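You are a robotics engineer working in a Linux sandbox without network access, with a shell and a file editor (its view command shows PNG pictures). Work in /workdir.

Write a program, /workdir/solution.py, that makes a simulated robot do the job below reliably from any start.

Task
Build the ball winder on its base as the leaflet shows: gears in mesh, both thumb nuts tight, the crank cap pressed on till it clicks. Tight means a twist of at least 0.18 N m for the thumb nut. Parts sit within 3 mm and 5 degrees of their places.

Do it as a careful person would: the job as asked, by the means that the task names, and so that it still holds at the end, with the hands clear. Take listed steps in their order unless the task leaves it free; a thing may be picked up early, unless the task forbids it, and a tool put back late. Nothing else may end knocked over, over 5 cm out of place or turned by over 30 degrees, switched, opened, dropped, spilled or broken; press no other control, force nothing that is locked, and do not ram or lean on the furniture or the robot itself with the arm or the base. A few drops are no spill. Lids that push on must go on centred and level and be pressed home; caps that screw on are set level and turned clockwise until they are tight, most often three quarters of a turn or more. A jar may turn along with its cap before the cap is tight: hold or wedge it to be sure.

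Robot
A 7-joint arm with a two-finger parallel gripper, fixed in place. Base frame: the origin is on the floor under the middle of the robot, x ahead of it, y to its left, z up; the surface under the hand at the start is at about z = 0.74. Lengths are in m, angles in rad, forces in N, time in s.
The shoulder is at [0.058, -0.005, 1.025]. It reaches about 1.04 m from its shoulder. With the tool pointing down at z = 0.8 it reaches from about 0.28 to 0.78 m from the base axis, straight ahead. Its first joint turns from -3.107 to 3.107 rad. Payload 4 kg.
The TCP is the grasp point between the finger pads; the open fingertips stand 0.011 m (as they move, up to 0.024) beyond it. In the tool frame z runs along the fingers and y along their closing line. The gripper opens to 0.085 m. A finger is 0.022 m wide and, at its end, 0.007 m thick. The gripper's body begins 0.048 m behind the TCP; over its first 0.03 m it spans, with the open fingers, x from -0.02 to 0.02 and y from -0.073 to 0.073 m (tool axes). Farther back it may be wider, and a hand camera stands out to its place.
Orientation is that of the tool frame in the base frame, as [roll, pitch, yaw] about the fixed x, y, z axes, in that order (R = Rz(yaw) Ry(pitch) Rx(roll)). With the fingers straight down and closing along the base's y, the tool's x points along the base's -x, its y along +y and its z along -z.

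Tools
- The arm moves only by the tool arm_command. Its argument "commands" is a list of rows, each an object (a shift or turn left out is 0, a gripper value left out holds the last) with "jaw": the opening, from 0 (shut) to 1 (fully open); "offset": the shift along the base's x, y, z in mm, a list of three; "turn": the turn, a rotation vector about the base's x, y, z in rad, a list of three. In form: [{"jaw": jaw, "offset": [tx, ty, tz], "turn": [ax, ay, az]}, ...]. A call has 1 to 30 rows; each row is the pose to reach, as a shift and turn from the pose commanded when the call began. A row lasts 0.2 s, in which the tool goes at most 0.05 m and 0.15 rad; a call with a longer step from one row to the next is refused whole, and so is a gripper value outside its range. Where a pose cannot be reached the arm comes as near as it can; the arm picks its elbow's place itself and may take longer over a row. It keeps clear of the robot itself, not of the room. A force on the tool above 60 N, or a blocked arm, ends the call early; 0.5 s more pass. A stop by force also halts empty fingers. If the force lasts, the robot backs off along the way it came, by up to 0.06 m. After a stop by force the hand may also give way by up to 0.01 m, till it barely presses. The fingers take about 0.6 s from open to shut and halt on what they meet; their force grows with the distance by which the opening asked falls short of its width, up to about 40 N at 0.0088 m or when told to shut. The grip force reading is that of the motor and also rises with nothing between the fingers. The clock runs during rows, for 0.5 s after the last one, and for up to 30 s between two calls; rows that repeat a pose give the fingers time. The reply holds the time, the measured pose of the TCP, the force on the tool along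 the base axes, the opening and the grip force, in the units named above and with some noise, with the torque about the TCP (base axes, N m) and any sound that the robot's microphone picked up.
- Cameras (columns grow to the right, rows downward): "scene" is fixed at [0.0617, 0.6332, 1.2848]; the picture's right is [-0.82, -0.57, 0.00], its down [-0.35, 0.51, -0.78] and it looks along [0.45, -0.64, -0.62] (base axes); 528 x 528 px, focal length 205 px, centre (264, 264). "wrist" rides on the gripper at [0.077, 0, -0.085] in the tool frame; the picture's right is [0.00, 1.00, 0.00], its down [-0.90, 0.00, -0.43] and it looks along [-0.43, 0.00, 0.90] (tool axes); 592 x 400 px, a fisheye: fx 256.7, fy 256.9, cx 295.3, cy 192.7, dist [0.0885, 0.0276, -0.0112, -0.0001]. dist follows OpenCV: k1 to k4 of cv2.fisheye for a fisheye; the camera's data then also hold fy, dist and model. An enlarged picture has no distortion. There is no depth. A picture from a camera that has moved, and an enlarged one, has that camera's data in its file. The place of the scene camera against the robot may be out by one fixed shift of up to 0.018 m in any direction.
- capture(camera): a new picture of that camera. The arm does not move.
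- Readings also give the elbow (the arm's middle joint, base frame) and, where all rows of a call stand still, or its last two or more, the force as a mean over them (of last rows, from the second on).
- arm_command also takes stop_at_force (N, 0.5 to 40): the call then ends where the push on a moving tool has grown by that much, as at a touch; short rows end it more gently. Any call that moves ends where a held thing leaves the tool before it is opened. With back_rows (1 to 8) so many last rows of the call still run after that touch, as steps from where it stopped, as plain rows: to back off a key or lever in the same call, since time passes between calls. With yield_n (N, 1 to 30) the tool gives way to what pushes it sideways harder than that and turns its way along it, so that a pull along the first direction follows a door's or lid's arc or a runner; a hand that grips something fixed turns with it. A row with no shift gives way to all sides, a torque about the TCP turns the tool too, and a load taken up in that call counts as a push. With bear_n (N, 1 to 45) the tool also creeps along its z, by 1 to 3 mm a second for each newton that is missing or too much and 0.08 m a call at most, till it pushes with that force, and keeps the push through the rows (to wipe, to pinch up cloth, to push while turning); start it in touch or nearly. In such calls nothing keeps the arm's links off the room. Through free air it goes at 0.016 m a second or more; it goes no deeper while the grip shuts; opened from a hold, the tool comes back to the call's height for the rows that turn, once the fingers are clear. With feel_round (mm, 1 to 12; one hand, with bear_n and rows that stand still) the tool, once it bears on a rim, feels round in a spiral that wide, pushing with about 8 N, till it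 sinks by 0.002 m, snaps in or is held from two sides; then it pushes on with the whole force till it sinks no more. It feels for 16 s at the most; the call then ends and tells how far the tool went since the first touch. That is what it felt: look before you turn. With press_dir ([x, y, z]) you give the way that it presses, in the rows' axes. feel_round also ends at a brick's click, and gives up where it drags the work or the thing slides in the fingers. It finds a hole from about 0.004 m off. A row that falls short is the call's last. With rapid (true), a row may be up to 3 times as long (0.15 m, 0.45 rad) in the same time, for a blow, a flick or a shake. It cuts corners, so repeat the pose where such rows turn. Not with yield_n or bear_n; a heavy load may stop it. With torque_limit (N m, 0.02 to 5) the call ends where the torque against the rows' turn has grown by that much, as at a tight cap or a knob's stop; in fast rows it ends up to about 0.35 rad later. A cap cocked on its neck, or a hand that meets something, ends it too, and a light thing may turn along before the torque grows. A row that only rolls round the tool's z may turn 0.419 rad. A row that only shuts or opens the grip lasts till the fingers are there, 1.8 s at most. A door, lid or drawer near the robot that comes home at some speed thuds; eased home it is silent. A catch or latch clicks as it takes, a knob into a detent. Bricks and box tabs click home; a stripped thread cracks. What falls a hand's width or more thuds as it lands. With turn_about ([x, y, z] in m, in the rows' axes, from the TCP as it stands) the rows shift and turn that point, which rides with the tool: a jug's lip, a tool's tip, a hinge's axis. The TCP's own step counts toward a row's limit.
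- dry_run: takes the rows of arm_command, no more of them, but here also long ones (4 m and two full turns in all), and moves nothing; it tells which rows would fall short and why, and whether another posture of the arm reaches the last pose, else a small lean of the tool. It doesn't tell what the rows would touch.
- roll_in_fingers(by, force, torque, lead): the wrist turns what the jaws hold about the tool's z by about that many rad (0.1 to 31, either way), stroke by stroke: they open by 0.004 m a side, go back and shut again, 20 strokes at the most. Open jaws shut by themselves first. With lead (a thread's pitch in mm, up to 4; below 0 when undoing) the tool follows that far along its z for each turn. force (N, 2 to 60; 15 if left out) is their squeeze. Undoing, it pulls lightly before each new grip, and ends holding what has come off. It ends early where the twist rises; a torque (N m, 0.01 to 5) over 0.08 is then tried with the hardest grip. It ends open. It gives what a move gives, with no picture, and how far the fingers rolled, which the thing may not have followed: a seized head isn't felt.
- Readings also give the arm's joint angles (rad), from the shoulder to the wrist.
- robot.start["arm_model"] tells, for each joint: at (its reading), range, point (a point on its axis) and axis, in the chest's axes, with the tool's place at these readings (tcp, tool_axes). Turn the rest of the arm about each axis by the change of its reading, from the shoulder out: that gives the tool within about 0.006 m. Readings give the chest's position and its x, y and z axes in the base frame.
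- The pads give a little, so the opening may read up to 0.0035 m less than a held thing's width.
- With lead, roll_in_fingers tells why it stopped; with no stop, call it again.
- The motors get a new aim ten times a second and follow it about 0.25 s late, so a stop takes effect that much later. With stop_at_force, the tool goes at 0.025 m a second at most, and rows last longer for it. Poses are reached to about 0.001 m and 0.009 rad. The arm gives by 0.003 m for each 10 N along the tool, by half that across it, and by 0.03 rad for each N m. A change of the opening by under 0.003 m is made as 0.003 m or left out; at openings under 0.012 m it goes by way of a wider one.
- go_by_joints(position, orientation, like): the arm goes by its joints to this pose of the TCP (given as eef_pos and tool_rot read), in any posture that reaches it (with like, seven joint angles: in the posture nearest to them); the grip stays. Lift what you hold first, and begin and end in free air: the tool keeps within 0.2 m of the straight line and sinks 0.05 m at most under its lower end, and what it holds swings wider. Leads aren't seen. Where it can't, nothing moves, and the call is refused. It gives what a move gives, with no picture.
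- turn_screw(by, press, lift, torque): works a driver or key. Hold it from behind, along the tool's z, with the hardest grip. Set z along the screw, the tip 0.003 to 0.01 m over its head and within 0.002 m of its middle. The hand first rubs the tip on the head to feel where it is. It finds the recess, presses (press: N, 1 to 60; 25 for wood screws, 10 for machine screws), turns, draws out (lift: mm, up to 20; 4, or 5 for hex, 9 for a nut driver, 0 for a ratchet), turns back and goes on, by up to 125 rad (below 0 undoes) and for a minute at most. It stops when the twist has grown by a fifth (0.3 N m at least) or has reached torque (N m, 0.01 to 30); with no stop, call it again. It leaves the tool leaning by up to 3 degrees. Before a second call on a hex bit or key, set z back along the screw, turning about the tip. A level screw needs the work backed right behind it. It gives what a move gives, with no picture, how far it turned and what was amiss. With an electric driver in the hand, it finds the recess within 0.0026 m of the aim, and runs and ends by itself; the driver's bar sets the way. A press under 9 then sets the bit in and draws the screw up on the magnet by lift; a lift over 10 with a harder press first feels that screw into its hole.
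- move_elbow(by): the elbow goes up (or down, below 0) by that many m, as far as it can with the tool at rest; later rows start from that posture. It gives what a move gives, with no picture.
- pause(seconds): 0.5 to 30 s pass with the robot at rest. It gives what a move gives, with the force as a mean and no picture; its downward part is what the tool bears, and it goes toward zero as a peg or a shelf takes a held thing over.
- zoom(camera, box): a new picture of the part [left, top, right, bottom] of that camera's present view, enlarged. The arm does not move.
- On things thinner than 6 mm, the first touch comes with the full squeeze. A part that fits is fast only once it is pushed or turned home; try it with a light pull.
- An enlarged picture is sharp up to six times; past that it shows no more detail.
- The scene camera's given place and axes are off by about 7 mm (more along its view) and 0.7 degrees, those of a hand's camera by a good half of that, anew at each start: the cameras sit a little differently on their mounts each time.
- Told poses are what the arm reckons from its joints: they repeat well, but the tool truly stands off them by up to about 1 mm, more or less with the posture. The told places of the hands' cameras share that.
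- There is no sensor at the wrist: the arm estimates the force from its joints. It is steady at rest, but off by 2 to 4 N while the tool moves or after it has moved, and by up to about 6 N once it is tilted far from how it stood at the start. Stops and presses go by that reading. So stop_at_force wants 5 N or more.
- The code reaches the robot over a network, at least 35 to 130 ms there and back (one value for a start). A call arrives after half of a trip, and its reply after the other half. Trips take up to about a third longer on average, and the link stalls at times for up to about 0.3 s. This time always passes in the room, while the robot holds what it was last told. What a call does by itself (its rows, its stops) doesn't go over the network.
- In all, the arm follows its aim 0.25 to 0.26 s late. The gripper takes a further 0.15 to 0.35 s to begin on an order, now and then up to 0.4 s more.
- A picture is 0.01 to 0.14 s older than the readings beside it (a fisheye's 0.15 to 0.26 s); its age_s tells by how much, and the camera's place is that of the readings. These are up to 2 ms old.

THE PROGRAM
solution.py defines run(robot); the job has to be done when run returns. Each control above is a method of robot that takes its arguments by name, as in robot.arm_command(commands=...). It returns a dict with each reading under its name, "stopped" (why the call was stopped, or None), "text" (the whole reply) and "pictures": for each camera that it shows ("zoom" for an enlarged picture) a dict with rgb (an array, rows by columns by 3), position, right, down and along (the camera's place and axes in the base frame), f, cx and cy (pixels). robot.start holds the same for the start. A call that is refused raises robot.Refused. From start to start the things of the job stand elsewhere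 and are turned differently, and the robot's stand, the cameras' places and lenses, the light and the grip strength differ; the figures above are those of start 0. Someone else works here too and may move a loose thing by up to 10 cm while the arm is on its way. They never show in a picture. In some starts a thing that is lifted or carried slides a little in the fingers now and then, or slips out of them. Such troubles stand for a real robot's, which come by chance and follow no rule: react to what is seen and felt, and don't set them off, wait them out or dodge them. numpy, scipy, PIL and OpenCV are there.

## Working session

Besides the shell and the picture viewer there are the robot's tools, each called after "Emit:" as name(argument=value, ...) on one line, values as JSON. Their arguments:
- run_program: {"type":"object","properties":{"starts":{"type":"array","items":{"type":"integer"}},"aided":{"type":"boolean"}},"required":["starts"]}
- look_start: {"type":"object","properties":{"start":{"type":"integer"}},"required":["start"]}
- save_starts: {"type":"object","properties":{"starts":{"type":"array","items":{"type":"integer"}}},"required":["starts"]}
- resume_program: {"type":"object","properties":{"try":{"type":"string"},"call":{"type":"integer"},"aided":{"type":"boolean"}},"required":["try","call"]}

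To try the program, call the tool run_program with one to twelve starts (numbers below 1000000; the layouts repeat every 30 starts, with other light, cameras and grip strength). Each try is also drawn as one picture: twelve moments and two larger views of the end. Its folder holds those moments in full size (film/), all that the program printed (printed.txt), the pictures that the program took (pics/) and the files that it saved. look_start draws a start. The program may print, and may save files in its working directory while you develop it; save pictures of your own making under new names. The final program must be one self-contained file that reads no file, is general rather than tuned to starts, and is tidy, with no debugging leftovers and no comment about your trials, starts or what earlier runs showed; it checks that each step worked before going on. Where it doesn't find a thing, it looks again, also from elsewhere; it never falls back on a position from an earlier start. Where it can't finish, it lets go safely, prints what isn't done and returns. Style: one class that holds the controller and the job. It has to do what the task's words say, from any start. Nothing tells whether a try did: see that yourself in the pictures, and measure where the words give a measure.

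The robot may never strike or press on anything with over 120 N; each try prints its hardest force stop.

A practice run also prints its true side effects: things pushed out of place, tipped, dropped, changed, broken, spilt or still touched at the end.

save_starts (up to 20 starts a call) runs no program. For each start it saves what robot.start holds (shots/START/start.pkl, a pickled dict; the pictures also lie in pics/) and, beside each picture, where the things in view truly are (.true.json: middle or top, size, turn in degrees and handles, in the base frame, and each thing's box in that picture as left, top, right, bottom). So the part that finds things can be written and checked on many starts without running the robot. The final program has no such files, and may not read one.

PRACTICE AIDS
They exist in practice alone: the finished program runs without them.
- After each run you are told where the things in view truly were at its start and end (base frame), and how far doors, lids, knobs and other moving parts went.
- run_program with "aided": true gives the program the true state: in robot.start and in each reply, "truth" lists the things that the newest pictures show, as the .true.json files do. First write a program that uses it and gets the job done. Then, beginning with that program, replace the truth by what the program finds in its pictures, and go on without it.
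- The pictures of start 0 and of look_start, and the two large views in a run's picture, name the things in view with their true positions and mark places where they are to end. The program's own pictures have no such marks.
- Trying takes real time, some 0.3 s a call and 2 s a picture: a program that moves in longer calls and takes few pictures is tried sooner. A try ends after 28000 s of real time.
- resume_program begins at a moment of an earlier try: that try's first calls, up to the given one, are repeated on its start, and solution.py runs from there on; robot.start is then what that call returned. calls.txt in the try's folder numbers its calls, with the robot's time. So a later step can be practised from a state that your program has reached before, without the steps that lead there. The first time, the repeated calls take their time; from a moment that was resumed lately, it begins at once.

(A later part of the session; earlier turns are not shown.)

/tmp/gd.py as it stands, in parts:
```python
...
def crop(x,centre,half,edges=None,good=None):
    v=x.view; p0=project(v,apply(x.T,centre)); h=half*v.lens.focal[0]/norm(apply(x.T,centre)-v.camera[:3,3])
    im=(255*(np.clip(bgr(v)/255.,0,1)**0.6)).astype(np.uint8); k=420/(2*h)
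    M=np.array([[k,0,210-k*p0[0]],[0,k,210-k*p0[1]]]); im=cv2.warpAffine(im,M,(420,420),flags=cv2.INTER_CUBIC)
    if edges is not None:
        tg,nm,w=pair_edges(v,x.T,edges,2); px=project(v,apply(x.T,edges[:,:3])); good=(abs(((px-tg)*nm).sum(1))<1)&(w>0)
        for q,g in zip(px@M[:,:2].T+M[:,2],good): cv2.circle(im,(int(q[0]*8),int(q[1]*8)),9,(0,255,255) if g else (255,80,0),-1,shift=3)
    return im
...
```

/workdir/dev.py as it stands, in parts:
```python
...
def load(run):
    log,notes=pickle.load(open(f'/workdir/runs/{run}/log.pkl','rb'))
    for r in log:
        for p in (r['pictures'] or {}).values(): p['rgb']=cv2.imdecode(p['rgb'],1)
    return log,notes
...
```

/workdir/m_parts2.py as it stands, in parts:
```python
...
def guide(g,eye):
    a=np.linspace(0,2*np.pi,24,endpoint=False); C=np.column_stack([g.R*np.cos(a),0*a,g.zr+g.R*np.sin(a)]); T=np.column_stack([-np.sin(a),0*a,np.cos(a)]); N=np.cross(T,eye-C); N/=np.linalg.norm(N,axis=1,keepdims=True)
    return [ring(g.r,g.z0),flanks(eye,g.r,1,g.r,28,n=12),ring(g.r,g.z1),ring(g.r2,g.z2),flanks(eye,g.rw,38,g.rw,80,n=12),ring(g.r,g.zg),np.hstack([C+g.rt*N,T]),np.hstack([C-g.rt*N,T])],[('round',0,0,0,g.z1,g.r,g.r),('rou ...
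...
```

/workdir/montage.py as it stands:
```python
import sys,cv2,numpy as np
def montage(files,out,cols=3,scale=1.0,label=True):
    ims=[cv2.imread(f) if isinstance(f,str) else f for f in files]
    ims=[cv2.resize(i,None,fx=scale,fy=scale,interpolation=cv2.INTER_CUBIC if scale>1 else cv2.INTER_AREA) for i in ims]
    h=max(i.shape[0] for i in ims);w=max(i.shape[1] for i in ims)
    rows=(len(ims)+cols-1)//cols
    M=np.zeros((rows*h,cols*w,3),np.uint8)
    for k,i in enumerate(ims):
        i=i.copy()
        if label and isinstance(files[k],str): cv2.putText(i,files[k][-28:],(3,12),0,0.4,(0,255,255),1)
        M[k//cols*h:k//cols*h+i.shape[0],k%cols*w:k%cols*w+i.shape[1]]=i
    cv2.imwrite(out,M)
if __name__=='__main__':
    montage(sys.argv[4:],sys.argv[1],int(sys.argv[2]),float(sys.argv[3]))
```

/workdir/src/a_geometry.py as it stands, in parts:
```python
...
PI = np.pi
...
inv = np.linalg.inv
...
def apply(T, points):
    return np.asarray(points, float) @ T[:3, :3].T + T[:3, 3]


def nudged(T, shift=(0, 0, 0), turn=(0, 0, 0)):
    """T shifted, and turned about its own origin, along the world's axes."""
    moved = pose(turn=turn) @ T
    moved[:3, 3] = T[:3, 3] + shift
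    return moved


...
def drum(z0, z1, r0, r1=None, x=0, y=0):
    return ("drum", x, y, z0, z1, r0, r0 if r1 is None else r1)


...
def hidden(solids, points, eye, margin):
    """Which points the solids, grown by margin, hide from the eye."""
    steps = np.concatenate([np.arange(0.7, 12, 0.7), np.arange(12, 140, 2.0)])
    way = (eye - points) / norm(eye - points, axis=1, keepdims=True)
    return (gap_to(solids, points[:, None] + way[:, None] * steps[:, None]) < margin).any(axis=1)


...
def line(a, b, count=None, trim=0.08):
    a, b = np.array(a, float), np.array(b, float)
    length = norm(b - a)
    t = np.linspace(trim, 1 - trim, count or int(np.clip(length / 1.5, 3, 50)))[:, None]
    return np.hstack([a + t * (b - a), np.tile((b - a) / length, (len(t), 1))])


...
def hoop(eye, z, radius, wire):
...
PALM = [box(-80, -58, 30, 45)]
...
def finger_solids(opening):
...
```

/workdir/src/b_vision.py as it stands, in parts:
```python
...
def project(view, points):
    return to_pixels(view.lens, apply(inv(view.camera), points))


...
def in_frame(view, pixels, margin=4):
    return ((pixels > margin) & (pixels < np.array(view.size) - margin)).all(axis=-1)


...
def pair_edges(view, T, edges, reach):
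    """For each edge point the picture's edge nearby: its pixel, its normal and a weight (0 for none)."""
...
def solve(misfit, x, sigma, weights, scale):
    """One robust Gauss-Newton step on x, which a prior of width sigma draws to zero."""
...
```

```bash
cd /workdir && sed -n 400,729p src/c_job.py; cat src/z_dev.py
```

```text
        widths = [plan.width] + [hold.width for hold in HOLDS[kind] if not plan.direct]
        if not any(-5 < self.opening() - width < 3 for width in widths) or self.opening() < 1:
            raise RuntimeError(f"the fingers did not close on the {kind}")
        load = Record(kind=kind, hold=inv(plan.grip), share=1.0, width=self.opening(), direct=plan.direct,
                      turns=bool(form.period) and plan.width > 6)
        if stands(thing.pose):
            view = self.zoom_under(kind, thing.pose)
            prior = upright(thing.pose[:3, 3], yaw_of(view.tool @ load.hold))
            load.share, T = locate(view, form, turned(prior, np.arange(-6, 6.1) * DEG if load.turns else [0]),
                                   grid(0.2, (2.5, 0, 0), (0, 2.5, 0)), [1, 1, 0.3, 0, 0, 0.05 * load.turns], [])
            load.hold = inv(view.tool) @ T
            say('held', round(load.share, 2), load.hold[:3, 3], 'planned', inv(plan.grip)[:3, 3], 'turn', turn_between(inv(plan.grip), load.hold) / DEG)
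            if load.share < 0.35:
                raise RuntimeError(f"the {kind} is not between the fingers")
            self.taken_from.append(thing.pose[:2, 3])
        self.forget(thing)
        self.load = load
        if kind == "plate" and stands(thing.pose) and thing.pose[2, 3] > TABLE + 1:
            self.fixed.append(Record(kind="rest", pose=thing.pose @ pose((0, 0, -REST_HEIGHT))))
        if not stands(thing.pose) and not on_pin(thing, goal) and not self.follow([backed(target, 25)], stop_at_force=15):
            self.load = None
            raise RuntimeError(f"the {kind} is caught on something")

    def check_load(self):
        """Looks at the part in the hand and corrects how it is held. One that has slid far has to be gripped anew."""
        load, form = self.load, SHAPES[self.load.kind]
        view = self.zoom_under(load.kind, self.aim @ load.hold)
        prior, axes, spin = view.tool @ load.hold, view.tool[:3, :3], 0.02 * load.turns
        poses = [prior @ upright((0, 0, 0), a * DEG) for a in (np.arange(-4.5, 5, 1.5) if load.turns else [0])]
        share, T = locate(view, form, poses, grid(0.2, 0.4 * axes[:, 0]), [0.5, 0.5, 0, 0, 0, spin], [])
        say('load', round(load.share, 2), round(share, 2), axes.T @ (T - prior)[:3, 3], round(turn_between(prior, T)[2] / DEG, 1))
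        if share < load.share - 0.08:
            pads = apply(view.tool, (0, 0, fingertip(load.width) - 8))
            drops = np.arange(0, max(fingertip(load.width) - apply(load.hold, form.skin)[:, 2].min(), 1), 12)
            poses = [pose(pads, axes[:, 1] * a) @ pose(axes[:, 2] * drop - pads) @ P
                     for a, drop, P in product(np.arange(-18, 18.1, 1.5) * DEG, drops, (prior, T))]
            _, slid = search_edges(view, form, poses, grid(0.4, 6 * axes[:, 0], 7 * axes[:, 2]), [])
            slid_share, slid = fit_edges([view], form, slid, np.array([2, 0.5, 3, 0.01, 0.05, spin]), [], axes)
            say('  slid?', round(slid_share, 2), axes.T @ (slid - prior)[:3, 3], axes.T @ turn_between(prior, slid) / DEG)
            if slid_share > share + 0.1:
                T, load.share = slid, slid_share
            elif share < 0.6 * load.share:
                T = prior
        load.hold = inv(view.tool) @ T
        if norm((T - prior)[:3, 3]) > 12 and load.kind != "plate" and load.direct:
            load.direct = False
            raise RuntimeError(f"the {load.kind} has slid in the fingers")
        return view

    def sight_winder(self, view, kind, T):
        """How far the winder seems shifted in a view past a part at T: the arm's reckoning errs with its posture."""
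        marks = joined([t for t in self.fixed if t.kind in ("base", "plate")])
        blockers = blockers_near(T, self.fixed + self.loose) + [(SHAPES[kind].solids, T, 1)]
        share, seen = locate(view, marks, [pose()], grid(0.2, (2.5, 0, 0), (0, 2.5, 0)), [1, 1, 0, 0, 0, 0], blockers)
        say('sight', round(share, 2), seen[:3, 3])
        return seen[:3, 3] * (share > 0.45)

    def foot_height(self):
        return (self.measured() @ self.load.hold)[2, 3]

    def bring_over(self, goal, clearance):
        """Holds the load square over a goal, clearance above it."""
        load, above = self.load, nudged(goal, clearance * UP)
        if norm((self.aim @ load.hold - above)[:2, 3]) > 8 or norm(turn_between(self.aim @ load.hold, above)) > 0.3:
            self.travel(nudged(above, 12 * UP) @ inv(load.hold))
        if (above - self.aim @ load.hold)[2, 3] > 3:
            self.rise((above - self.aim @ load.hold)[2, 3])
        for _ in range(4):
            view = self.check_load()
            wanted = nudged(above, self.sight_winder(view, load.kind, view.tool @ load.hold)) @ inv(load.hold)
            shift, turn = (wanted - view.tool)[:3, 3], turn_between(view.tool, wanted)
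            say('align', shift, turn * 1000)
            if norm(shift[:2]) < 0.3 and abs(shift[2]) < 2 and norm(turn) < 0.006:
                break
            self.go([nudged(self.aim, shift, turn)], step=20)
            if norm(shift[:2]) < 1 and abs(shift[2]) < 5 and norm(turn) < 0.012:
                break

    def lower(self, level, force=8):
        """Lowers the load until its foot is at level or it meets something. Tells how much is left."""
        start = self.aim
        self.shift((level - 1.2 - self.foot_height()) * UP, stop_at_force=force, step=1.6, settle=0)
        self.aim = nudged(start, (self.aim - start)[2, 3] * UP)
        left = self.foot_height() - level
        say('lower', round(left, 1), self.reading['wrist_force'], (self.reading['stopped'] or '')[:30])
        return left

    def let_go(self, rise):
        self.load = None
        self.set_jaws(self.opening() + 11)
        self.rise(rise)

    def free_spot(self, rest):
        """The rest pose of the load, moved to bare table between the places where things stood."""
        things, spots, grip = self.fixed + self.loose, [], inv(self.load.hold)
        points = np.vstack([apply(t.pose, SHAPES[t.kind].skin[::4])[:, :2] for t in things])
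        sides = ConvexHull(np.vstack([points, *self.taken_from])).equations
        lying = lean_of(rest) > 1
        for radius, bearing in product(range(400, 691, 20), to_polar(self.base)[1] + np.arange(-50, 51, 2) * DEG):
            p = from_polar(radius, bearing, 0, 0)[:3, 3]
            room = min(norm(points - p[:2], axis=1).min(), -(sides @ (*p[:2], 1)).max() + 45, 85)
            if room > 50:
                spots.append((room - 0.06 * norm((p - self.aim[:3, 3])[:2]) - 0.3 * lying * abs(radius - 520), p))
        for _, p in sorted(spots, key=lambda s: -s[0]):
            options = turned(nudged(rest, p), np.arange(24) * PI / 12)
            if lying:
                options = [T for T in options if abs(T[:2, 2] @ (p - SHOULDER)[:2]) < 0.3 * norm((p - SHOULDER)[:2])]
            elif self.load.kind == "crank":
                options = [T for T in options if abs(to_polar(T @ grip_pose(HOLDS["crank"][0], PI))[3]) < 2]
            cost, spot = self.best_goal(grip, self.load.width, options, things)
            if cost < np.inf:
                return spot
        raise RuntimeError(f"there is no room to put the {self.load.kind} down")

    def put_down(self):
        """Sets the load on the table, on its foot if the grip allows that."""
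        kind = self.load.kind
        lean, rest = rest_for(kind, inv(self.load.hold)) or (0, pose((0, 0, TABLE)))
        spot = self.free_spot(rest)
        say('put down', kind, round(lean / DEG), to_polar(spot @ inv(self.load.hold)) / [1, DEG, 1, DEG, DEG, DEG])
        self.travel(spot @ inv(self.load.hold))
        self.lower(spot[2, 3], 6)
        spot[:2, 3] = (self.aim @ self.load.hold)[:2, 3]
        self.let_go(SHAPES[kind].height + 10)
        self.loose.append(loose_part(kind, spot if lean > 1 else upright((*spot[:2, 3], TABLE), yaw_of(spot)), 1.0, True))
        if abs(to_polar(self.aim)[4]) > 20 * DEG:
            self.hover(spot[:3, 3])

    def feel_round(self, radius, swing=0.0):
        """Presses the load lightly on what stopped it, circling and turning to and fro, so that it can drop over an edge."""
        part, grip = self.aim @ self.load.hold, inv(self.load.hold)
        spiral = [nudged(part, (radius * t * np.cos(5 * PI * t), radius * t * np.sin(5 * PI * t), -1.5), (0, 0, swing * np.sin(4 * PI * t)))
                  for t in np.linspace(0, 1, 27) ** 0.7]
        self.follow([T @ grip for T in spiral + [nudged(part, -1.5 * UP)]], settle=0)

    def twist(self, angle):
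        """Lifts the load a little and turns it about its own axis."""
        part = self.aim @ self.load.hold
        self.go([nudged(self.aim, 2.5 * UP), nudged(part, 2.5 * UP, (0, 0, angle)) @ inv(self.load.hold)], settle=1)

    def seat(self, goal, entry):
        """Lowers the load onto its pin; entry is how far above the goal it meets the pin."""
        kind = self.load.kind
        self.bring_over(goal, entry + 4)
        for attempt in range(20 if kind == "cone" else 12):
            left = self.lower(goal[2, 3], 6 if attempt < 2 else 10)
            if left < 1.5:
                return
            if kind == "cone" and left < 16 and attempt % 2:
                self.twist(22 * DEG * (1 if attempt < 10 else -1))
            elif kind == "cone" and left < 16:
                self.feel_round(0.8, 10 * DEG)
            elif kind == "crank" and left < 16:
                self.twist((-1) ** attempt * (attempt + 1) * 7 * DEG)
            elif kind in AXLES and left < 10:
                self.twist((-1) ** attempt * (attempt + 1) * 0.4 * PI / SHAPES[kind].teeth)
            elif attempt % 2 == 0:
                self.feel_round(1.2 + 0.2 * min(attempt, 10))
            else:
                self.bring_over(goal, left + 4)
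        raise RuntimeError(f"the {kind} does not go home")

    def spin(self, angle, step=0.4, **options):
        """Rolls the tool about its own axis, clockwise from above if below zero. Tells whether it got to the end."""
        axis, count = -self.aim[:3, 2], int(abs(angle) / step) + 1
        rows = [{"turn": (axis * angle * min(k / count, 1)).tolist()} for k in range(1, count + 3)]
        self.read(self.robot.arm_command(commands=rows, **options))
        self.aim = self.measured() if self.reading["stopped"] else nudged(self.aim, turn=axis * angle)
        return not self.reading["stopped"]

    def free_arc(self, T, opening):
        """The rolls between which the hand at T can turn without touching anything."""
        figures, things = to_polar(T), self.fixed + self.loose
        ends = []
        for sense in (-1, 1):
            roll = figures[3]
            while sense * roll < 100 * DEG and self.gaps(from_polar(*figures[:3], roll + sense * 0.1), opening, things).min() > 2:
                roll += sense * 0.1
            ends.append(roll)
        return ends

    def screw_down(self, goal):
        """Turns the nut down its stud, stroke by stroke, till it is tight."""
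        opening, (radius, bearing) = self.load.width + 8, to_polar(self.aim)[:2]
        height = goal[2, 3] + 4 + fingertip(self.load.width)
        last, first = self.free_arc(from_polar(radius, bearing, height, self.polar()[3]), opening)
        if first - last < 0.5:
            raise RuntimeError("there is no room to turn the nut")
        firm = float(np.clip(0.0125 * self.reading["grip_force"], 0.26, 0.45))
        wound, self.load = 0.0, None
        self.shift(-0.8 * UP)
        while wound < 1.6 * 2 * PI * THREAD_LENGTH / THREAD_PITCH:
            start = self.polar()[3]
            seated = not self.spin(last - start, torque_limit=min(firm - 0.02, 0.3))
            wound += start - self.polar()[3]
            say('stroke', round(wound, 1), self.reading['wrist_force'], self.reading['moment'], self.reading['stopped'])
            self.set_jaws(opening)
            self.spin((max(self.polar()[3], min(first, last + 1.4)) if seated else first) - self.polar()[3])
            self.go([from_polar(radius, bearing, height, self.polar()[3])], settle=0)
            self.set_jaws(0)
            if seated and not self.spin(max(last - self.polar()[3], -1.4), step=0.1, torque_limit=firm):
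                say('tight', firm, self.reading['moment'], self.reading['stopped'])
                if "torque" in self.reading["stopped"]:
                    return
        raise RuntimeError("the nut does not get tight")

    def press_cap(self):
        """Presses the cap on harder and harder, till it clicks."""
        start = self.aim
        for depth in (6, 9, 12):
            self.follow([nudged(start, -depth * UP)], stop_at_force=35, step=1.6)
            say('press', self.reading['wrist_force'], self.clicked)
            self.follow([nudged(start, -0.5 * UP)])
            if self.clicked:
                return
        raise RuntimeError("the cap does not click")

    def confirm(self, kind, goal):
        """Looks whether a part that was let go sits in its place. Gives its pose."""
        view, form = self.zoom_under(kind, goal), SHAPES[kind]
        seat = nudged(goal, self.sight_winder(view, kind, goal))
        turns = np.arange(-7, 7.1) * DEG if form.period else [0]
        share, T = locate(view, form, turned(seat, turns), grid(0.4, (0, 0, 10), (0.4, 0, 0), (0, 0.4, 0)),
                          [0.3, 0.3, 1, 0.003, 0.003, 0.05], blockers_near(goal, self.fixed))
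        say('confirm', kind, round(share, 2), (T - seat)[:3, 3], round(turn_between(goal, T)[2] / DEG, 1))
        if share < GOOD_SHARE[kind] - 0.1 or abs(T[2, 3] - seat[2, 3]) > 2.5:
            self.loose.append(loose_part(kind, goal, 1.0, True))
            raise RuntimeError(f"the {kind} does not seem to sit in its place")
        return upright(goal[:3, 3] + (T - seat)[:3, 3] * (1, 1, 0), yaw_of(T))

    def fit_part(self, kind, pin, height):
        """One step of the leaflet. Gives the pose in which the part sits."""
        goals = self.goals(kind, pin, height)
        for _ in range(5):
            thing = self.approach(kind, goals)
            started = on_pin(thing, goals[0])
            if started and kind not in ("nut", "cap") and abs(thing.pose[2, 3] - goals[0][2, 3]) < 2.5:
                self.forget(thing)
                return upright(goals[0][:3, 3], yaw_of(thing.pose))
            if started:
                thing.pose = upright((*goals[0][:2, 3], max(thing.pose[2, 3], goals[0][2, 3] + 1)), yaw_of(thing.pose))
            plan = self.plan_grip(thing, goals)
            if plan is None:
                raise RuntimeError(f"there is no room to grip the {kind}")
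            self.take(thing, plan, goals[0])
            if plan.direct:
                break
            self.put_down()
        else:
            raise RuntimeError(f"the {kind} could not be set up for mounting")
        _, goal = self.best_goal(inv(self.load.hold), self.load.width, goals, self.fixed + self.loose)
        say('goal', to_polar(goal @ inv(self.load.hold)) / [1, DEG, 1, DEG, DEG, DEG])
        entry, hold = PINS[pin or "large"][2] - height, self.load.hold
        loose = {"nut": THREAD_LENGTH, "cap": 1.0}.get(kind, 0)
        if not (started and loose):
            self.clicked = False
            self.seat(nudged(goal, loose * UP), entry - loose)
        if kind == "nut":
            self.screw_down(goal)
        elif kind == "cap":
            self.press_cap()
        goal = upright(goal[:3, 3], yaw_of(self.aim @ hold))
        self.let_go(max(goal[2, 3] + SHAPES[kind].height + 40 - self.aim[2, 3], entry + 15))
        return self.confirm(kind, goal)

    def stand_clear(self):
        """Gets the hand empty and clear of everything."""
        if self.load is not None:
            self.put_down()
        self.set_jaws(self.opening() + 8)
        self.follow([within_reach(T) for T in between(self.aim, nudged(self.aim, max(TABLE + 190 - self.aim[2, 3], 0) * UP), 25)])

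    def recover(self):
        """After a mishap: gets clear, and looks at what is under the hand."""
        self.stand_clear()
        point = self.aim[:3, 3]
        self.untangle()
        self.hover(point)
        self.raise_elbow()
        self.note(self.capture())
        say('recovered', [(t.kind, t.pose[:2, 3].round().tolist(), round(t.score, 2)) for t in self.loose])

    def get_bearings(self):
        self.fixed = []
        self.find_base()
        self.find_leaflet()
        self.survey()

    def mount_part(self, kind, pin, height):
        self.mounted[kind, pin] = Record(kind=kind, pose=self.fit_part(kind, pin, height))
        self.fixed.append(self.mounted[kind, pin])

    def persist(self, action, *step):
        """Does an action, and tries it again after a mishap."""
        for attempt in range(7):
            try:
                if attempt:
                    self.recover()
                return action(*step)
            except self.mishaps as mishap:
                say('TROUBLE', mishap)
                print(f"Mishap: {mishap}")
                self.fumbled.update(step[:1])
        raise LookupError("no way was found to go on")

    def give_up(self):
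        """Lets go safely: a load that can't be set down neatly is lowered where it is, till it touches."""
        try:
            self.stand_clear()
        except self.mishaps:
            self.load = None
            self.shift((TABLE + 30 - self.aim[2, 3]) * UP, stop_at_force=6, step=5)
            self.stand_clear()

    def build(self):
        try:
            self.persist(self.get_bearings)
            for step in STEPS:
                say('==', *step)
                self.persist(self.mount_part, *step)
            self.stand_clear()
            print("The ball winder is built.")
        except LookupError as reason:
            self.give_up()
            missing = [f"{kind} ({pin})" if pin not in (kind, None) else kind for kind, pin, _ in STEPS if (kind, pin) not in self.mounted]
            print(f"Stopped: {reason}. Not mounted: {', '.join(missing)}.")


def run(robot):
    WinderBuilder(robot).build()


import pickle as _pickle, time as _time, traceback as _tb
np.set_printoptions(precision=2, suppress=True, linewidth=200)
_run = run
NOTES = {}


def say(*a):
    print(f'[{TAP.n}]', *[round(x, 3) if isinstance(x, float) else x for x in a], file=_OUT, flush=True)
    import sys
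    me = sys._getframe(1).f_locals.get('self') or sys._getframe(1).f_globals.get('self')
    if me is not None:
        NOTES.update(mount=me.mount, base=me.base)
        NOTES[TAP.n] = _pickle.dumps({k: v for k, v in vars(me).items() if k not in ('robot', 'reading', 'mishaps')} | {'reading': {k: v for k, v in me.reading.items() if k != 'pictures'}})


_OUT = open('say.txt', 'w')


class _Tap:
    def __init__(s, robot):
        s._r, s.start, s.Refused, s.log, s.n = robot, robot.start, robot.Refused, [], 0
        s.last = robot.start

    def __getattr__(s, name):
        def call(**kw):
            r = getattr(s._r, name)(**kw)
            s.n += 1
            if 'eef_pos' in r: s.last = r
            rec = {k: v for k, v in r.items() if k != 'pictures'}
            rec.update(name=name, kw=kw, n=s.n, opening=1000 * s.last['gripper_width'], pictures=r.get('pictures'))
            s.log.append(rec)
            return r
        return call


def run(robot):
    tap = _Tap(robot)
    globals()['TAP'] = tap
    t0 = _time.process_time()
    try:
        if 'RESUME' in globals():
            import base64
            w = WinderBuilder.__new__(WinderBuilder)
            vars(w).update(_pickle.loads(base64.b64decode(RESUME)), robot=tap, mishaps=(RuntimeError, ValueError, tap.Refused))
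            tap.last = w.reading
            exec(RESUME_CODE, globals() | {'self': w})
        else:
            _run(tap)
    except SystemExit:
        pass
    except Exception:
        print(_tb.format_exc(), file=_OUT, flush=True); print(_tb.format_exc().strip().split('\n')[-1][:150])
    print('cpu', round(_time.process_time() - t0), 'calls', tap.n, 'time', tap.last.get('time'))
    for rec in tap.log:
        for p in (rec['pictures'] or {}).values():
            p['rgb'] = cv2.imencode('.png', p['rgb'])[1]
    _pickle.dump((tap.log, globals().get('NOTES')), open('log.pkl', 'wb'))
```

```bash
cd /workdir && cat dev.py; cat /tmp/gd.py; cat /tmp/g6.py; cat /tmp/ld.py; cat brief.py
```

```text
import pickle,json,glob,os,time
exec(open('/workdir/src/a_geometry.py').read()+open('/workdir/src/b_vision.py').read())
from montage import montage
say=lambda *a: print(*a)
np.set_printoptions(precision=2,suppress=True,linewidth=200)
TRUE={'large gear':'large','middle gear':'middle','small gear':'small','bridge plate':'plate','spacer':'spacer','crank':'crank','winding cone':'cone','yarn guide':'guide','thumb nut':'nut','crank cap':'cap','leaflet':'leaflet'}
def bgr(v): return cv2.cvtColor(v.rgb.astype(np.uint8),cv2.COLOR_RGB2BGR)
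def truth(s):
    T={}
    for c in('scene','wrist'):
        for x in json.load(open(f'/workdir/shots/{s}/pics/000_{c}.true.json'))['things']:
            if x['name'] in TRUE: T[(TRUE[x['name']],tuple(x['centre']))]=x
    return [(k[0],np.array(k[1])*1000,x['yaw']) for k,x in T.items()]
def load(run):
    log,notes=pickle.load(open(f'/workdir/runs/{run}/log.pkl','rb'))
    for r in log:
        for p in (r['pictures'] or {}).values(): p['rgb']=cv2.imdecode(p['rgb'],1)
    return log,notes
def vw(r,mount): return make_view(list(r['pictures'].values())[0],mount,r['opening'])
def truths(log):
    T={}
    for r in log:
        t=r.get('truth') or []
        if isinstance(t,dict): t=[x for v in t.values() if isinstance(v,list) for x in v]
        for x in t:
            if x['name'] in TRUE: T[(TRUE[x['name']],tuple(x['centre']))]=x
    return [(k[0],np.array(k[1])*1000,x['yaw']) for k,x in T.items()]
def draw(im,v,kind,T,col=(0,255,255),blockers=[]):
    e=visible_edges(v,SHAPES[kind] if isinstance(kind,str) else kind,T,blockers)
    for p in project(v,apply(T,e[:,:3])): cv2.circle(im,(int(p[0]*8+0.5),int(p[1]*8+0.5)),4,col,-1,shift=3)
    return im
def state(notes,n):
    k=max(k for k in notes if isinstance(k,int) and k<=n); return Record(**pickle.loads(notes[k]))
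def blockers_of(v,T,things):
    near=[t for t in things if SHAPES[t.kind].solids and norm(t.pose[:2,3]-T[:2,3])<160]
    return [(finger_solids(v.opening)+PALM,v.tool,0.8)]+[(SHAPES[t.kind].solids,t.pose,-0.3) for t in near]
def show(run,calls,cols=4,scale=0.6,gain=1.0):
    log,n=load(run); ims=[]
    for c in calls:
        v=vw(log[c-1],n['mount']); im=np.clip(bgr(v)*gain,0,255).astype(np.uint8); s=state(n,c)
        if s.load is not None: draw(im,v,s.load.kind,v.tool@s.load.hold,blockers=blockers_of(v,v.tool,[]))
        cv2.putText(im,str(c),(4,24),0,0.8,(0,255,255),2); ims.append(im)
    montage(ims,'/tmp/m.png',cols,scale)
PAL={'table':(60,110,60),'white':(255,255,255),'grey':(200,140,120),'black':(0,0,0),'red':(0,0,255),'yellow':(0,230,255),'blue':(255,0,0),'green':(0,255,0)}
def classes(v):
    c=sort_colours(v); im=np.full(v.rgb.shape,(160,60,160),np.uint8)
    for k,col in PAL.items(): im[c[k]]=col
    return im
from dev import *
import re
def part_cases(runs,kind):
    out=[]
    for run in runs:
        log,n=load(run); txt=open(f'/workdir/runs/{run}/say.txt').read()
        if '== '+kind not in txt: continue
        sec=txt[txt.index('== '+kind):]; sec=sec[:sec.index('== ',5)] if '== ' in sec[5:] else sec
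        for m in re.finditer(r'\[(\d+)\] (examine|held|load|confirm) ',sec):
            c,w=int(m.group(1)),m.group(2); view=vw(log[c-1],n['mount']); s=state(n,c)
            if w=='examine': T=[t for t in s.loose if t.kind==kind][0].pose
            elif w=='confirm': T=upright(apply(s.base,(-118,47,0)),yaw_of(s.base)+PI/2)
            else: T=view.tool@s.load.hold
            tr=[t for t in log[c-1]['truth'] if TRUE.get(t['name'])==kind]
            out.append(Record(run=run,c=c,what=w,view=view,T=T,true=tr[0] if tr else None,fixed=s.fixed))
    return out
def crop(x,centre,half,edges=None,good=None):
    v=x.view; p0=project(v,apply(x.T,centre)); h=half*v.lens.focal[0]/norm(apply(x.T,centre)-v.camera[:3,3])
    im=(255*(np.clip(bgr(v)/255.,0,1)**0.6)).astype(np.uint8); k=420/(2*h)
    M=np.array([[k,0,210-k*p0[0]],[0,k,210-k*p0[1]]]); im=cv2.warpAffine(im,M,(420,420),flags=cv2.INTER_CUBIC)
    if edges is not None:
        tg,nm,w=pair_edges(v,x.T,edges,2); px=project(v,apply(x.T,edges[:,:3])); good=(abs(((px-tg)*nm).sum(1))<1)&(w>0)
        for q,g in zip(px@M[:,:2].T+M[:,2],good): cv2.circle(im,(int(q[0]*8),int(q[1]*8)),9,(0,255,255) if g else (255,80,0),-1,shift=3)
    return im
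if __name__=='__main__':
    runs=[d.split('/')[-1] for d in sorted(glob.glob('/workdir/runs/029*')+glob.glob('/workdir/runs/030*'))]
    cs=part_cases(runs,'guide'); pickle.dump(cs,open('/tmp/guide.pkl','wb')); print(len(cs))
    sel=[x for x in cs if x.what=='examine'][1:3]+[x for x in cs if x.what=='held'][1:3]+[x for x in cs if x.what=='load'][2:6:2]
    montage([crop(x,(0,0,40),42,visible_edges(x.view,SHAPES['guide'],x.T,[])) for x in sel],'/tmp/m.png',3,1)
from t_any import *
exec(open('/workdir/src/c_job.py').read())
say=lambda *a: None
def W(n,c):
    s=state(n,c); w=WinderBuilder.__new__(WinderBuilder); vars(w).update(vars(s)); return w
for a in sys.argv[1:]:
    run,c,kind=a.split(':'); c=int(c); log,n=load(run)
    w=W(n,c); th=max([t for t in w.loose if t.kind==kind],key=lambda t:t.measured)
    cs=[x for x in cases(run) if x[0]==c][0]
    th.pose=fit_anyhow(cs[3],kind,cs[2],cs[4])[1]
    step=[s for s in STEPS if s[0]==kind][0]
    seat = w.base @ pose((*(PINS[step[1]][:2] if step[1] else (0, 0)), step[2]))
    t0=time.time(); p=w.plan_grip(th,[seat] if kind=='plate' else turned(seat,np.arange(24)*PI/12)); t1=time.time()
    r=rest_for(kind,p.grip) if p else None
    print(a,'lean',round(lean_of(th.pose)/DEG),'t',round(t1-t0,1),p and (round(p.cost),p.direct,p.width,p.opening,(to_polar(th.pose@p.grip)/[1,DEG,1,DEG,DEG,DEG]).round().tolist(),r and round(r[0]/DEG),r and (to_polar(r[1]@p.grip)/[1,DEG,1,DEG,DEG,DEG]).round().tolist()))
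from dev import *
import re,sys
exec(open('/workdir/src/c_job.py').read())
out=[]
say=lambda *a: out.append(a)
for d in sorted(sum([glob.glob(f'/workdir/runs/{a}*') for a in sys.argv[2:]],[])):
    run=d.split('/')[-1]; log,n=load(run); txt=open(d+'/say.txt').read(); w=None
    for m in re.finditer(r'\[(\d+)\] (held|load) (.*)',txt):
        c=int(m.group(1)); view=vw(log[c-1],n['mount'])
        if m.group(2)=='held':
            s=state(n,c)
            if s.load is None: w=None; continue
            s0=state(n,c); kind=s.load.kind
            if sys.argv[1] not in (kind,'all'): w=None; continue
            w=WinderBuilder.__new__(WinderBuilder); w.load=s.load; form=SHAPES[kind]
            th=min([t for t in state(n,c-1).loose if t.kind==kind],key=lambda t:norm((t.pose-view.tool)[:2,3]))
            prior=upright(th.pose[:3,3],yaw_of(view.tool@w.load.hold))
            w.load.share,T=locate(view, form, turned(prior, np.arange(-6, 6.1) * DEG if w.load.turns else [0]), grid(0.2, (2.5, 0, 0), (0, 2.5, 0)), [1, 1, 0.3, 0, 0, 0.05 * w.load.turns], [])
            w.load.hold=inv(view.tool)@T; line_=f'{run} {c} {kind} held {w.load.share:.2f}'; odd=sys.argv[1]!='all'
        elif w is not None:
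            w.zoom_under=lambda *a: view; w.aim=view.tool; out.clear()
            try: w.check_load()
            except RuntimeError: pass
            T=view.tool@w.load.hold; tr=[t for t in log[c-1]['truth'] if TRUE.get(t['name'])==w.load.kind]
            mid=apply(T,(20.1*(w.load.kind=='crank'),0,SHAPES[w.load.kind].height/2))
            e=min((mid-np.array(t['centre'])*1000 for t in tr),key=norm) if tr else np.zeros(3)
            if odd or len(out)>1 or norm(e)>2: print(line_,c,[[x.round(1).tolist() if hasattr(x,'shape') else x for x in o] for o in out],'err',view.tool[:3,:3].T.dot(e).round(1))
import sys,re,glob
from dev import *
for d in sorted(glob.glob(f'/workdir/runs/{sys.argv[1]}*')):
    run=d.split('/')[-1]; log,n=load(run); print('#####',run)
    lines=open(d+'/say.txt').read().split('\n'); step=''; hot=False
    for l in lines:
        m=re.match(r'\[(\d+)\] (\S+) (.*)',l)
        if not m:
            if re.match(r'\w*Error',l): print(l[:150])
            continue
        c,w=int(m.group(1)),m.group(2)
        if w=='==': step=m.group(3); hot=False
        if w in('TROUBLE','DROP','measured'): 
            if not hot: print('--',step)
            hot=True
        if hot and w in ('TROUBLE','DROP','measured','put','take','confirm','map','joints') and 'on purpose' not in l:
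            l=re.sub(r'\s+',' ',re.sub(r'(\d)\.\d*(?=[\s\]])',r'\1',l)) if w in('take','put','DROP') else re.sub(r'\s+',' ',l)
            if w=='map': l=f'[{c}] survey'
            if w=='measured':
                k=m.group(3).split()[0]; p=np.array(re.search(r'\[([-\d\. ]+)\]',m.group(3)).group(1).split(),float)
                tr=[t for r in log[max(c-5,0):c] for t in (r.get('truth') or []) if TRUE.get(t['name']) in alike(k)]
                if tr:
                    t=min(tr,key=lambda t:norm(np.array(t['centre'][:2])*1000-p[:2])); l+=f" TRUE {TRUE[t['name']]} {[round(x*1000) for x in t['centre']]} {t['tilt']}"
            print(l[:140])
    print('last step',step)
```

```bash
cd /workdir && cat > /tmp/gd2.py <<'E'
from dev import *
import sys; sys.path.insert(0,'/tmp')
from gd import crop
cs=pickle.load(open('/tmp/guide.pkl','rb'))
ex=[x for x in cs if x.what=='examine'][:6]; hl=[x for x in cs if x.what in('held','load')][:12:2]
montage([crop(x,(0,0,22),26) for x in ex[:4]+hl[:4]],'/tmp/m.png',4,0.8)
E
PYTHONPATH=/workdir python /tmp/gd2.py
```

```text
Traceback (most recent call last):
  File "/tmp/gd2.py", line 1, in <module>
    from dev import *
  File "/workdir/dev.py", line 2, in <module>
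    exec(open('/workdir/src/a_geometry.py').read()+open('/workdir/src/b_vision.py').read())
    ~~~~^^^^^^^^^^^^^^^^^^^^^^^^^^^^^^^^^^^^^^^^^^^^^^^^^^^^^^^^^^^^^^^^^^^^^^^^^^^^^^^^^^^
  File "<string>", line 10, in <module>
ModuleNotFoundError: No module named 'cv2'
```

View /tmp/m.png

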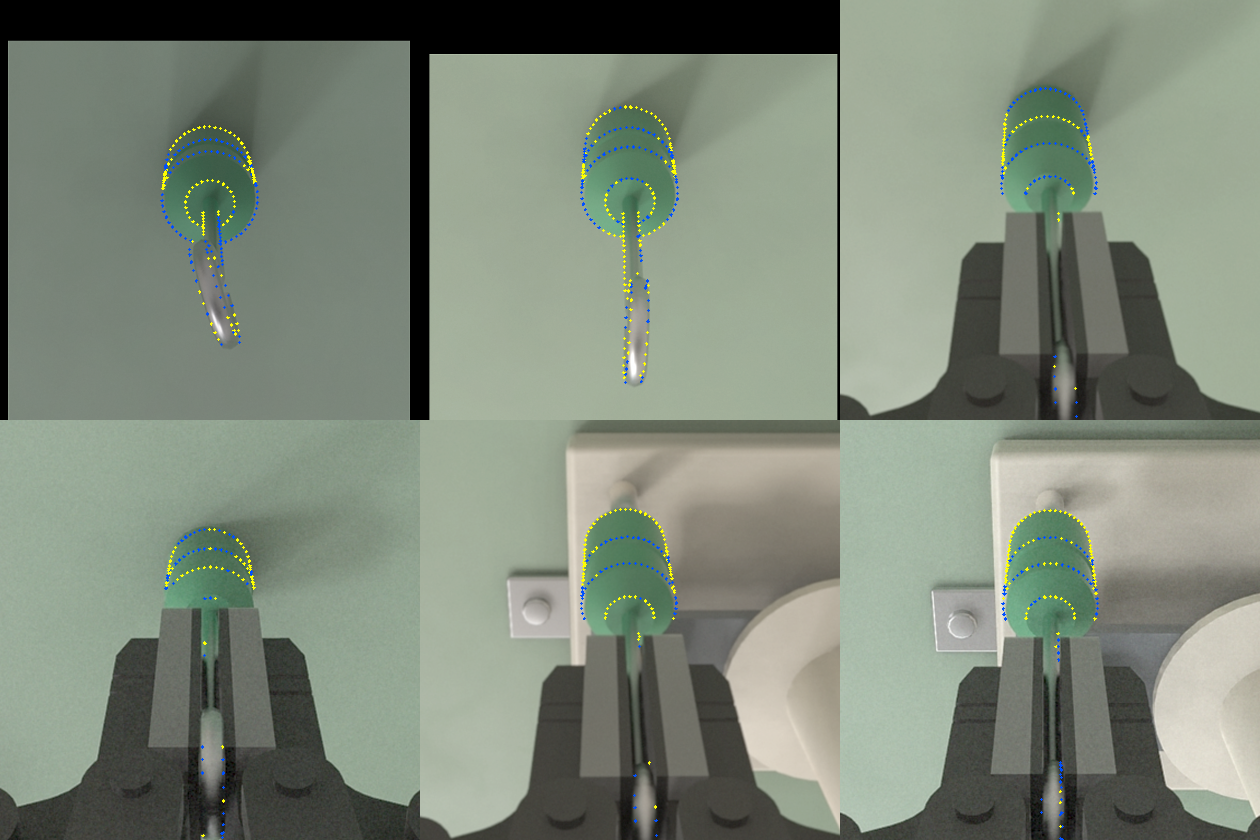

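```bash
cd /workdir && python /tmp/gd2.py
```

```text
(no output)
```

View /tmp/m.png

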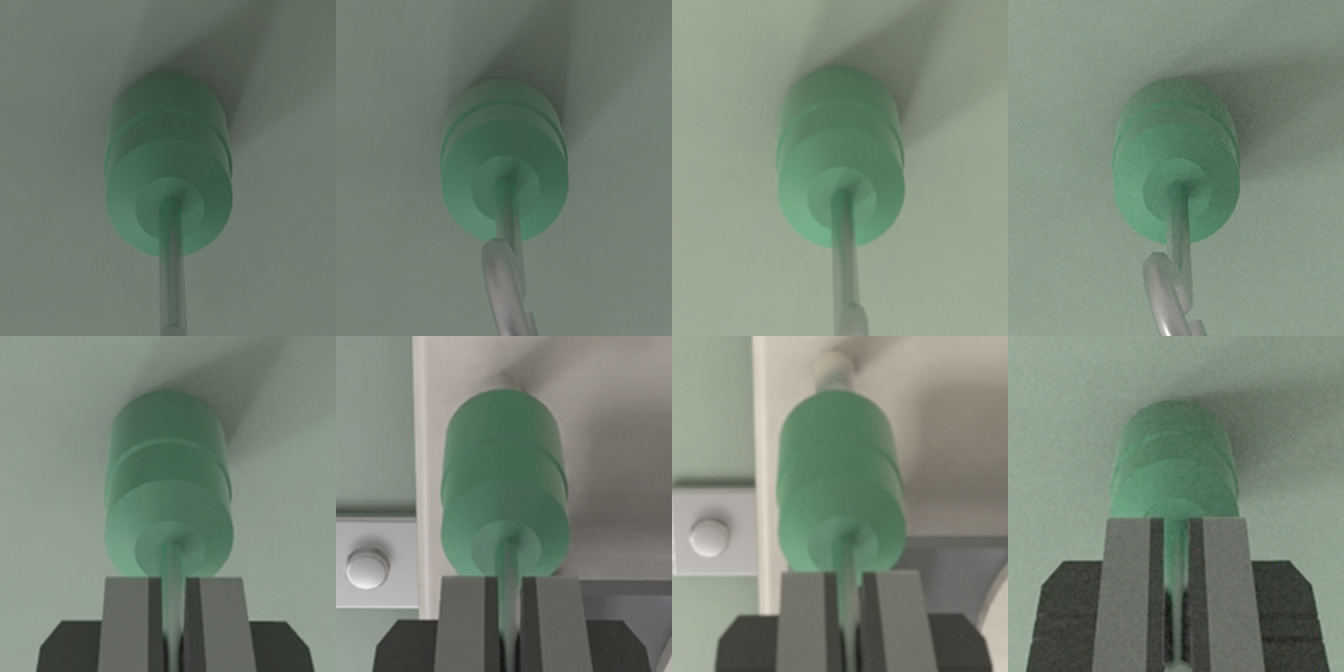

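```bash
cd /workdir && cat /tmp/cr2.py
```

```text
from dev import *
cs=pickle.load(open('/tmp/crank.pkl','rb'))
cs=[x for x in cs if x.true and x.true['tilt']==0]
names='hole top front half shoulder tip tiphalf tiptop rad k0 k1 kx low'.split()
p=np.array([8.3,12,-14,13.5,19,54.2,8.5,12,2.2,8.2,9.35,45.,0])
def gen(p,eye):
    hole,top,front,half,sh,tip,th,tt,r,k0,k1,kx,low=p
    C=np.array([(x,s*(y-r),z) for x,y,t in ((front+r,half,top),(sh-r,half,top),(tip-r,th,tt)) for s in(-1,1) for z in (r,t-r)])
    h=ConvexHull(np.vstack([C,eye])); E=[]
    for f,eq in sorted(((sorted(f),tuple(eq)) for f,eq in zip(h.simplices,h.equations) if len(C) in f)):
        o=r*np.array(eq[:3]); E.append(line(C[f[0]]+o,C[f[1]]+o,10,0.1))
    for z in (low,top):
        q=square(hole,hole); E+=[line((*a,z),(*b,z),10) for a,b in zip(q,np.roll(q,-1,axis=0))]
    E.append(flanks(eye,16,42,k0,k1,x=kx))
    return np.vstack(E)
OP=[box(0.5,11.6,1.6,12,x=s*10.1) for s in(-1,1)]+[box(0.5,11.6,11,1.6,y=s*10.1) for s in(-1,1)]+[box(0,11,10,9,x=21),box(0,9,10,6,x=41),drum(10,43,7.3,8.7,x=45),drum(42.5,48,8.7,4.5,x=45)]
for x in cs:
    x.T0=x.T.copy()
    if x.what!='examine': x.T=nudged(x.T,-x.view.tool[:3,0]*0.8)
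    if x.what in('held','load'):
        x.T=upright(x.T[:3,3],yaw_of(x.T)) if x.what=='held' else x.T
for it,reach in enumerate((5,4,3,3,3,3,2,2,2,2,2,2)):
    H=np.diag(1/np.full(len(p),3.)**2); H[1,1]=1e8 if it<6 else 0.1; g=np.zeros(len(p)); back=[]; shares={}
    for x in cs:
        v=x.view; eye=apply(inv(x.T),v.camera[:3,3]); E=gen(p,eye); ok=in_frame(v,project(v,apply(x.T,E[:,:3])))
        for solids,B,m in [(OP,x.T,-0.25),(finger_solids(v.opening)+PALM,v.tool,0.8)]:
            ok&=~hidden(solids,apply(inv(B)@x.T,E[:,:3]),apply(inv(B),v.camera[:3,3]),m)
        tg,nm,w=pair_edges(v,x.T,E[ok],reach)
        def f(p,d):
            e=gen(p,eye)
            if len(e)!=len(E): e=E
            return ((project(v,apply(nudged(x.T,d[:3],(0,0,d[3]/30)),e[ok,:3]))-tg)*nm).sum(1)
        r0=f(p,np.zeros(4)); shares.setdefault(x.what,[]).append(np.mean((abs(r0)<1)&(w>0)))
        A=np.column_stack([(f(p+1e-3*e,np.zeros(4))-r0)/1e-3 for e in np.eye(len(p))]); A[abs(A)>50]=0
        B=np.column_stack([(f(p,1e-3*e)-r0)/1e-3 for e in np.eye(4)])
        W=0.25*w/(1+(r0/(0.5*reach))**2)**2
        sz=0.3 if x.what in('examine','held') else 1.0
        D=B.T@(B*W[:,None])+np.diag([.1,.1,1/sz**2,.1]); gb=B.T@(W*r0)+np.array([0,0,(x.T[2,3]-x.T0[2,3])/sz**2,0]); Cc=A.T@(B*W[:,None])
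        H+=A.T@(A*W[:,None])-Cc@np.linalg.solve(D,Cc.T); g+=A.T@(W*r0)-Cc@np.linalg.solve(D,gb); back.append((D,gb,Cc))
    dp=-np.linalg.solve(H,g); p=p+dp
    for x,(D,gb,Cc) in zip(cs,back):
        d=-np.linalg.solve(D,gb+Cc.T@dp); x.T=nudged(x.T,d[:3],(0,0,d[3]/30))
    print(it,{k:round(np.mean(s),2) for k,s in shares.items()},dict(zip(names,p.round(2).tolist())))
for w in("examine","held","load"):
    d=np.array([x.T[:3,:3].T@(np.array(x.true['centre'])*1000-x.T[:3,3]) for x in cs if x.what==w]); print(w,len(d),np.median(d,axis=0),d.std(axis=0), 'moved',np.median([x.T0[:3,:3].T@(x.T-x.T0)[:3,3] for x in cs if x.what==w],axis=0))
ims=[]
for x in [x for x in cs if x.what=='examine'][1:3]+[x for x in cs if x.what=='held'][1:3]+[x for x in cs if x.what=='load'][2:6:2]:
    v=x.view; p0=project(v,apply(x.T,(14,0,12))); h=int(36*v.lens.focal[0]/norm(x.T[:3,3]-v.camera[:3,3]))
    im=(255*(np.clip(bgr(v)/255.,0,1)**0.6)).astype(np.uint8); k=420/(2*h)
    M=np.array([[k,0,210-k*p0[0]],[0,k,210-k*p0[1]]]); im=cv2.warpAffine(im,M,(420,420),flags=cv2.INTER_CUBIC)
    E=gen(p,apply(inv(x.T),v.camera[:3,3])); ok=np.ones(len(E),bool)
    for solids,B,m in [(OP,x.T,-0.25),(finger_solids(v.opening)+PALM,v.tool,0.8)]:
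        ok&=~hidden(solids,apply(inv(B)@x.T,E[:,:3]),apply(inv(B),v.camera[:3,3]),m)
    tg,nm,w=pair_edges(v,x.T,E[ok],2); px=project(v,apply(x.T,E[ok,:3])); good=(abs(((px-tg)*nm).sum(1))<1)&(w>0)
    for q,g in zip(px@M[:,:2].T+M[:,2],good): cv2.circle(im,(int(q[0]*8),int(q[1]*8)),9,(0,255,255) if g else (255,80,0),-1,shift=3)
    ims.append(im)
montage(ims,'/tmp/m.png',3,1)
```

```bash
cd /workdir && cat > /tmp/gd3.py <<'E'
from dev import *
import sys; sys.path.insert(0,'/tmp')
from gd import crop
cs=pickle.load(open('/tmp/guide.pkl','rb'))
cs=[x for x in cs if x.true and x.true['tilt']<=1 and x.what!='confirm']
names='rlow zstep rup zup rtop ztop rod hz hr wire'.split()
p=np.array([10,18,9.5,30,5,35,1.5,91,7.5,1.3])
def gen(p,eye):
    rl,zs,ru,zu,rt,zt,rod,hz,hr,wire=p
    def rg(r,z):
        a=np.linspace(0,2*PI,50,endpoint=False); return np.column_stack([r*np.cos(a),r*np.sin(a),z+0*a,-np.sin(a),np.cos(a),0*a])
    def fl(z0,z1,r):
        spread=np.arccos(r/max(np.hypot(*eye[:2]),r+1e-3))
        return np.vstack([line((r*np.cos(a),r*np.sin(a),z0),(r*np.cos(a),r*np.sin(a),z1),8) for a in np.arctan2(eye[1],eye[0])+np.array([-spread,spread])])
    parts=[rg(rl,0),rg(rl,zs),rg(ru,zu),rg(rt,zt),fl(1,17,rl),fl(20,29,ru),fl(38,80,rod),hoop(eye,hz,hr,wire)]
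    return np.vstack(parts),np.concatenate([[k]*len(q) for k,q in enumerate(parts)])
OP=[drum(0,17.6,9.9),drum(17,29.6,9.3),drum(29.5,34.5,9.3,5),drum(34,84,1.2)]
for x in cs:
    x.T0=x.T.copy(); x.T[2,3]=x.true['centre'][2]*1000-50.5 if x.what=='load' else 740; x.z0=x.T[2,3]
print([(x.what,round(x.true['centre'][2]*1000-x.T0[2,3],1)) for x in cs][:14], cs[0].true)
for it,reach in enumerate((5,4,3,3,3,3,2,2,2,2,2,2)):
    H=np.diag(1/np.full(len(p),2.)**2); g=np.zeros(len(p)); back=[]; shares={}
    for x in cs:
        v=x.view; eye=apply(inv(x.T),v.camera[:3,3]); E,lab=gen(p,eye); ok=in_frame(v,project(v,apply(x.T,E[:,:3])))
        for solids,B,m in [(OP,x.T,-0.25),(finger_solids(v.opening)+PALM,v.tool,0.8)]:
            ok&=~hidden(solids,apply(inv(B)@x.T,E[:,:3]),apply(inv(B),v.camera[:3,3]),m)
        tg,nm,w=pair_edges(v,x.T,E[ok],reach); x.E=E[ok]
        def f(p,d):
            return ((project(v,apply(nudged(x.T,d[:3],(0,0,d[3]/30)),gen(p,eye)[0][ok,:3]))-tg)*nm).sum(1)
        r0=f(p,np.zeros(4)); good=(abs(r0)<1)&(w>0)
        far=(E[ok,:2]@eye[:2]<0)
        for k in range(8):
            for ff in (0,1): shares.setdefault((x.what,k,ff),[]).extend(good[(lab[ok]==k)&((far==ff) if k<4 else ff==0)])
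        A=np.column_stack([(f(p+1e-3*e,np.zeros(4))-r0)/1e-3 for e in np.eye(len(p))]); A[abs(A)>50]=0
        B=np.column_stack([(f(p,1e-3*e)-r0)/1e-3 for e in np.eye(4)])
        W=0.25*w/(1+(r0/(0.5*reach))**2)**2
        sz=0.3 if x.what in('examine','held') else 1.0
        D=B.T@(B*W[:,None])+np.diag([.1,.1,1/sz**2,.1]); gb=B.T@(W*r0)+np.array([0,0,(x.T[2,3]-x.z0)/sz**2,0]); Cc=A.T@(B*W[:,None])
        H+=A.T@(A*W[:,None])-Cc@np.linalg.solve(D,Cc.T); g+=A.T@(W*r0)-Cc@np.linalg.solve(D,gb); back.append((D,gb,Cc))
    dp=-np.linalg.solve(H,g); p=p+dp
    for x,(D,gb,Cc) in zip(cs,back):
        d=-np.linalg.solve(D,gb+Cc.T@dp); x.T=nudged(x.T,d[:3],(0,0,d[3]/30))
    if it%3==2: print(it,dict(zip(names,p.round(2).tolist())))
for w in ('examine','held','load'): print(w,{(k,ff):(round(np.mean(s),2),len(s)) for (ww,k,ff),s in shares.items() if ww==w and len(s)})
for w in("examine","held","load"):
    d=np.array([x.T[:3,:3].T@(np.array(x.true['centre'])*1000-x.T[:3,3]) for x in cs if x.what==w]); print(w,len(d),np.median(d,axis=0),d.std(axis=0), 'moved',np.median([x.view.tool[:3,:3].T@(x.T-x.T0)[:3,3] for x in cs if x.what==w],axis=0))
sel=[x for x in cs if x.what=='examine'][1:3]+[x for x in cs if x.what=='held'][1:3]+[x for x in cs if x.what=='load'][2:6:2]
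montage([crop(x,(0,0,40),42,x.E) for x in sel],'/tmp/m.png',3,1)
E
python /tmp/gd3.py 2>&1 | sed 's/np.float64//g' | cut -c1-700
```

```text
[('examine', (51.0)), ('examine', (51.0)), ('held', (51.0)), ('load', (50.7)), ('load', (50.5)), ('examine', (51.0)), ('held', (51.0)), ('load', (50.6)), ('load', (50.3)), ('examine', (51.0)), ('held', (51.0)), ('examine', (51.0)), ('held', (51.0)), ('load', (50.9))] {'name': 'yarn guide', 'centre': [0.704, -0.153, 0.791], 'size': [0.02, 0.02, 0.101], 'yaw': -87.0, 'tilt': 0, 'foot_top_z': [0.74, 0.841]}
2 {'rlow': 9.97, 'zstep': 18.88, 'rup': 9.43, 'zup': 31.66, 'rtop': 5.01, 'ztop': 35.75, 'rod': 1.53, 'hz': 91.46, 'hr': 7.39, 'wire': 1.35}
5 {'rlow': 9.98, 'zstep': 18.82, 'rup': 9.42, 'zup': 31.65, 'rtop': 5.01, 'ztop': 35.72, 'rod': 1.54, 'hz': 91.54, 'hr': 7.31, 'wire': 1.37}
8 {'rlow': 10.0, 'zstep': 18.81, 'rup': 9.42, 'zup': 31.58, 'rtop': 5.01, 'ztop': 35.65, 'rod': 1.55, 'hz': 91.5, 'hr': 7.29, 'wire': 1.37}
11 {'rlow': 10.0, 'zstep': 18.82, 'rup': 9.42, 'zup': 31.57, 'rtop': 5.01, 'ztop': 35.64, 'rod': 1.55, 'hz': 91.49, 'hr': 7.26, 'wire': 1.37}
examine {(0, 0): ((0.73), 500), (0, 1): ((0.56), 34), (1, 0): ((0.85), 500), (1, 1): ((0.68), 107), (2, 0): ((0.84), 500), (2, 1): ((0.84), 465), (3, 0): ((0.81), 500), (3, 1): ((0.76), 440), (4, 0): ((0.53), 320), (5, 0): ((0.7), 320), (6, 0): ((0.67), 320), (7, 0): ((0.43), 1120)}
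held {(0, 0): ((0.82), 400), (0, 1): ((0.72), 32), (1, 0): ((0.86), 395), (1, 1): ((0.9), 73), (2, 0): ((0.87), 378), (2, 1): ((0.85), 72), (3, 0): ((0.95), 325), (3, 1): ((0.53), 32), (4, 0): ((0.56), 254), (5, 0): ((0.63), 229), (6, 0): ((0.57), 28), (7, 0): ((0.53), 419)}
load {(0, 0): ((1.0), 650), (0, 1): ((0.87), 60), (1, 0): ((0.81), 650), (1, 1): ((0.8), 135), (2, 0): ((0.86), 650), (2, 1): ((0.88), 127), (3, 0): ((0.92), 607), (3, 1): ((0.56), 52), (4, 0): ((0.88), 416), (5, 0): ((0.62), 416), (6, 0): ((0.52), 33), (7, 0): ((0.51), 703)}
examine 20 [-0.25 -0.42 51.  ] [0.65 0.83 0.05] moved [ 0.12 -0.01  0.01]
held 16 [ 0.12 -0.61 51.  ] [0.57 0.73 0.02] moved [0.32 0.   0.01]
load 26 [ 0.01 -0.15 50.76] [1.1  0.63 0.2 ] moved [ 0.17  0.02 -0.04]
```

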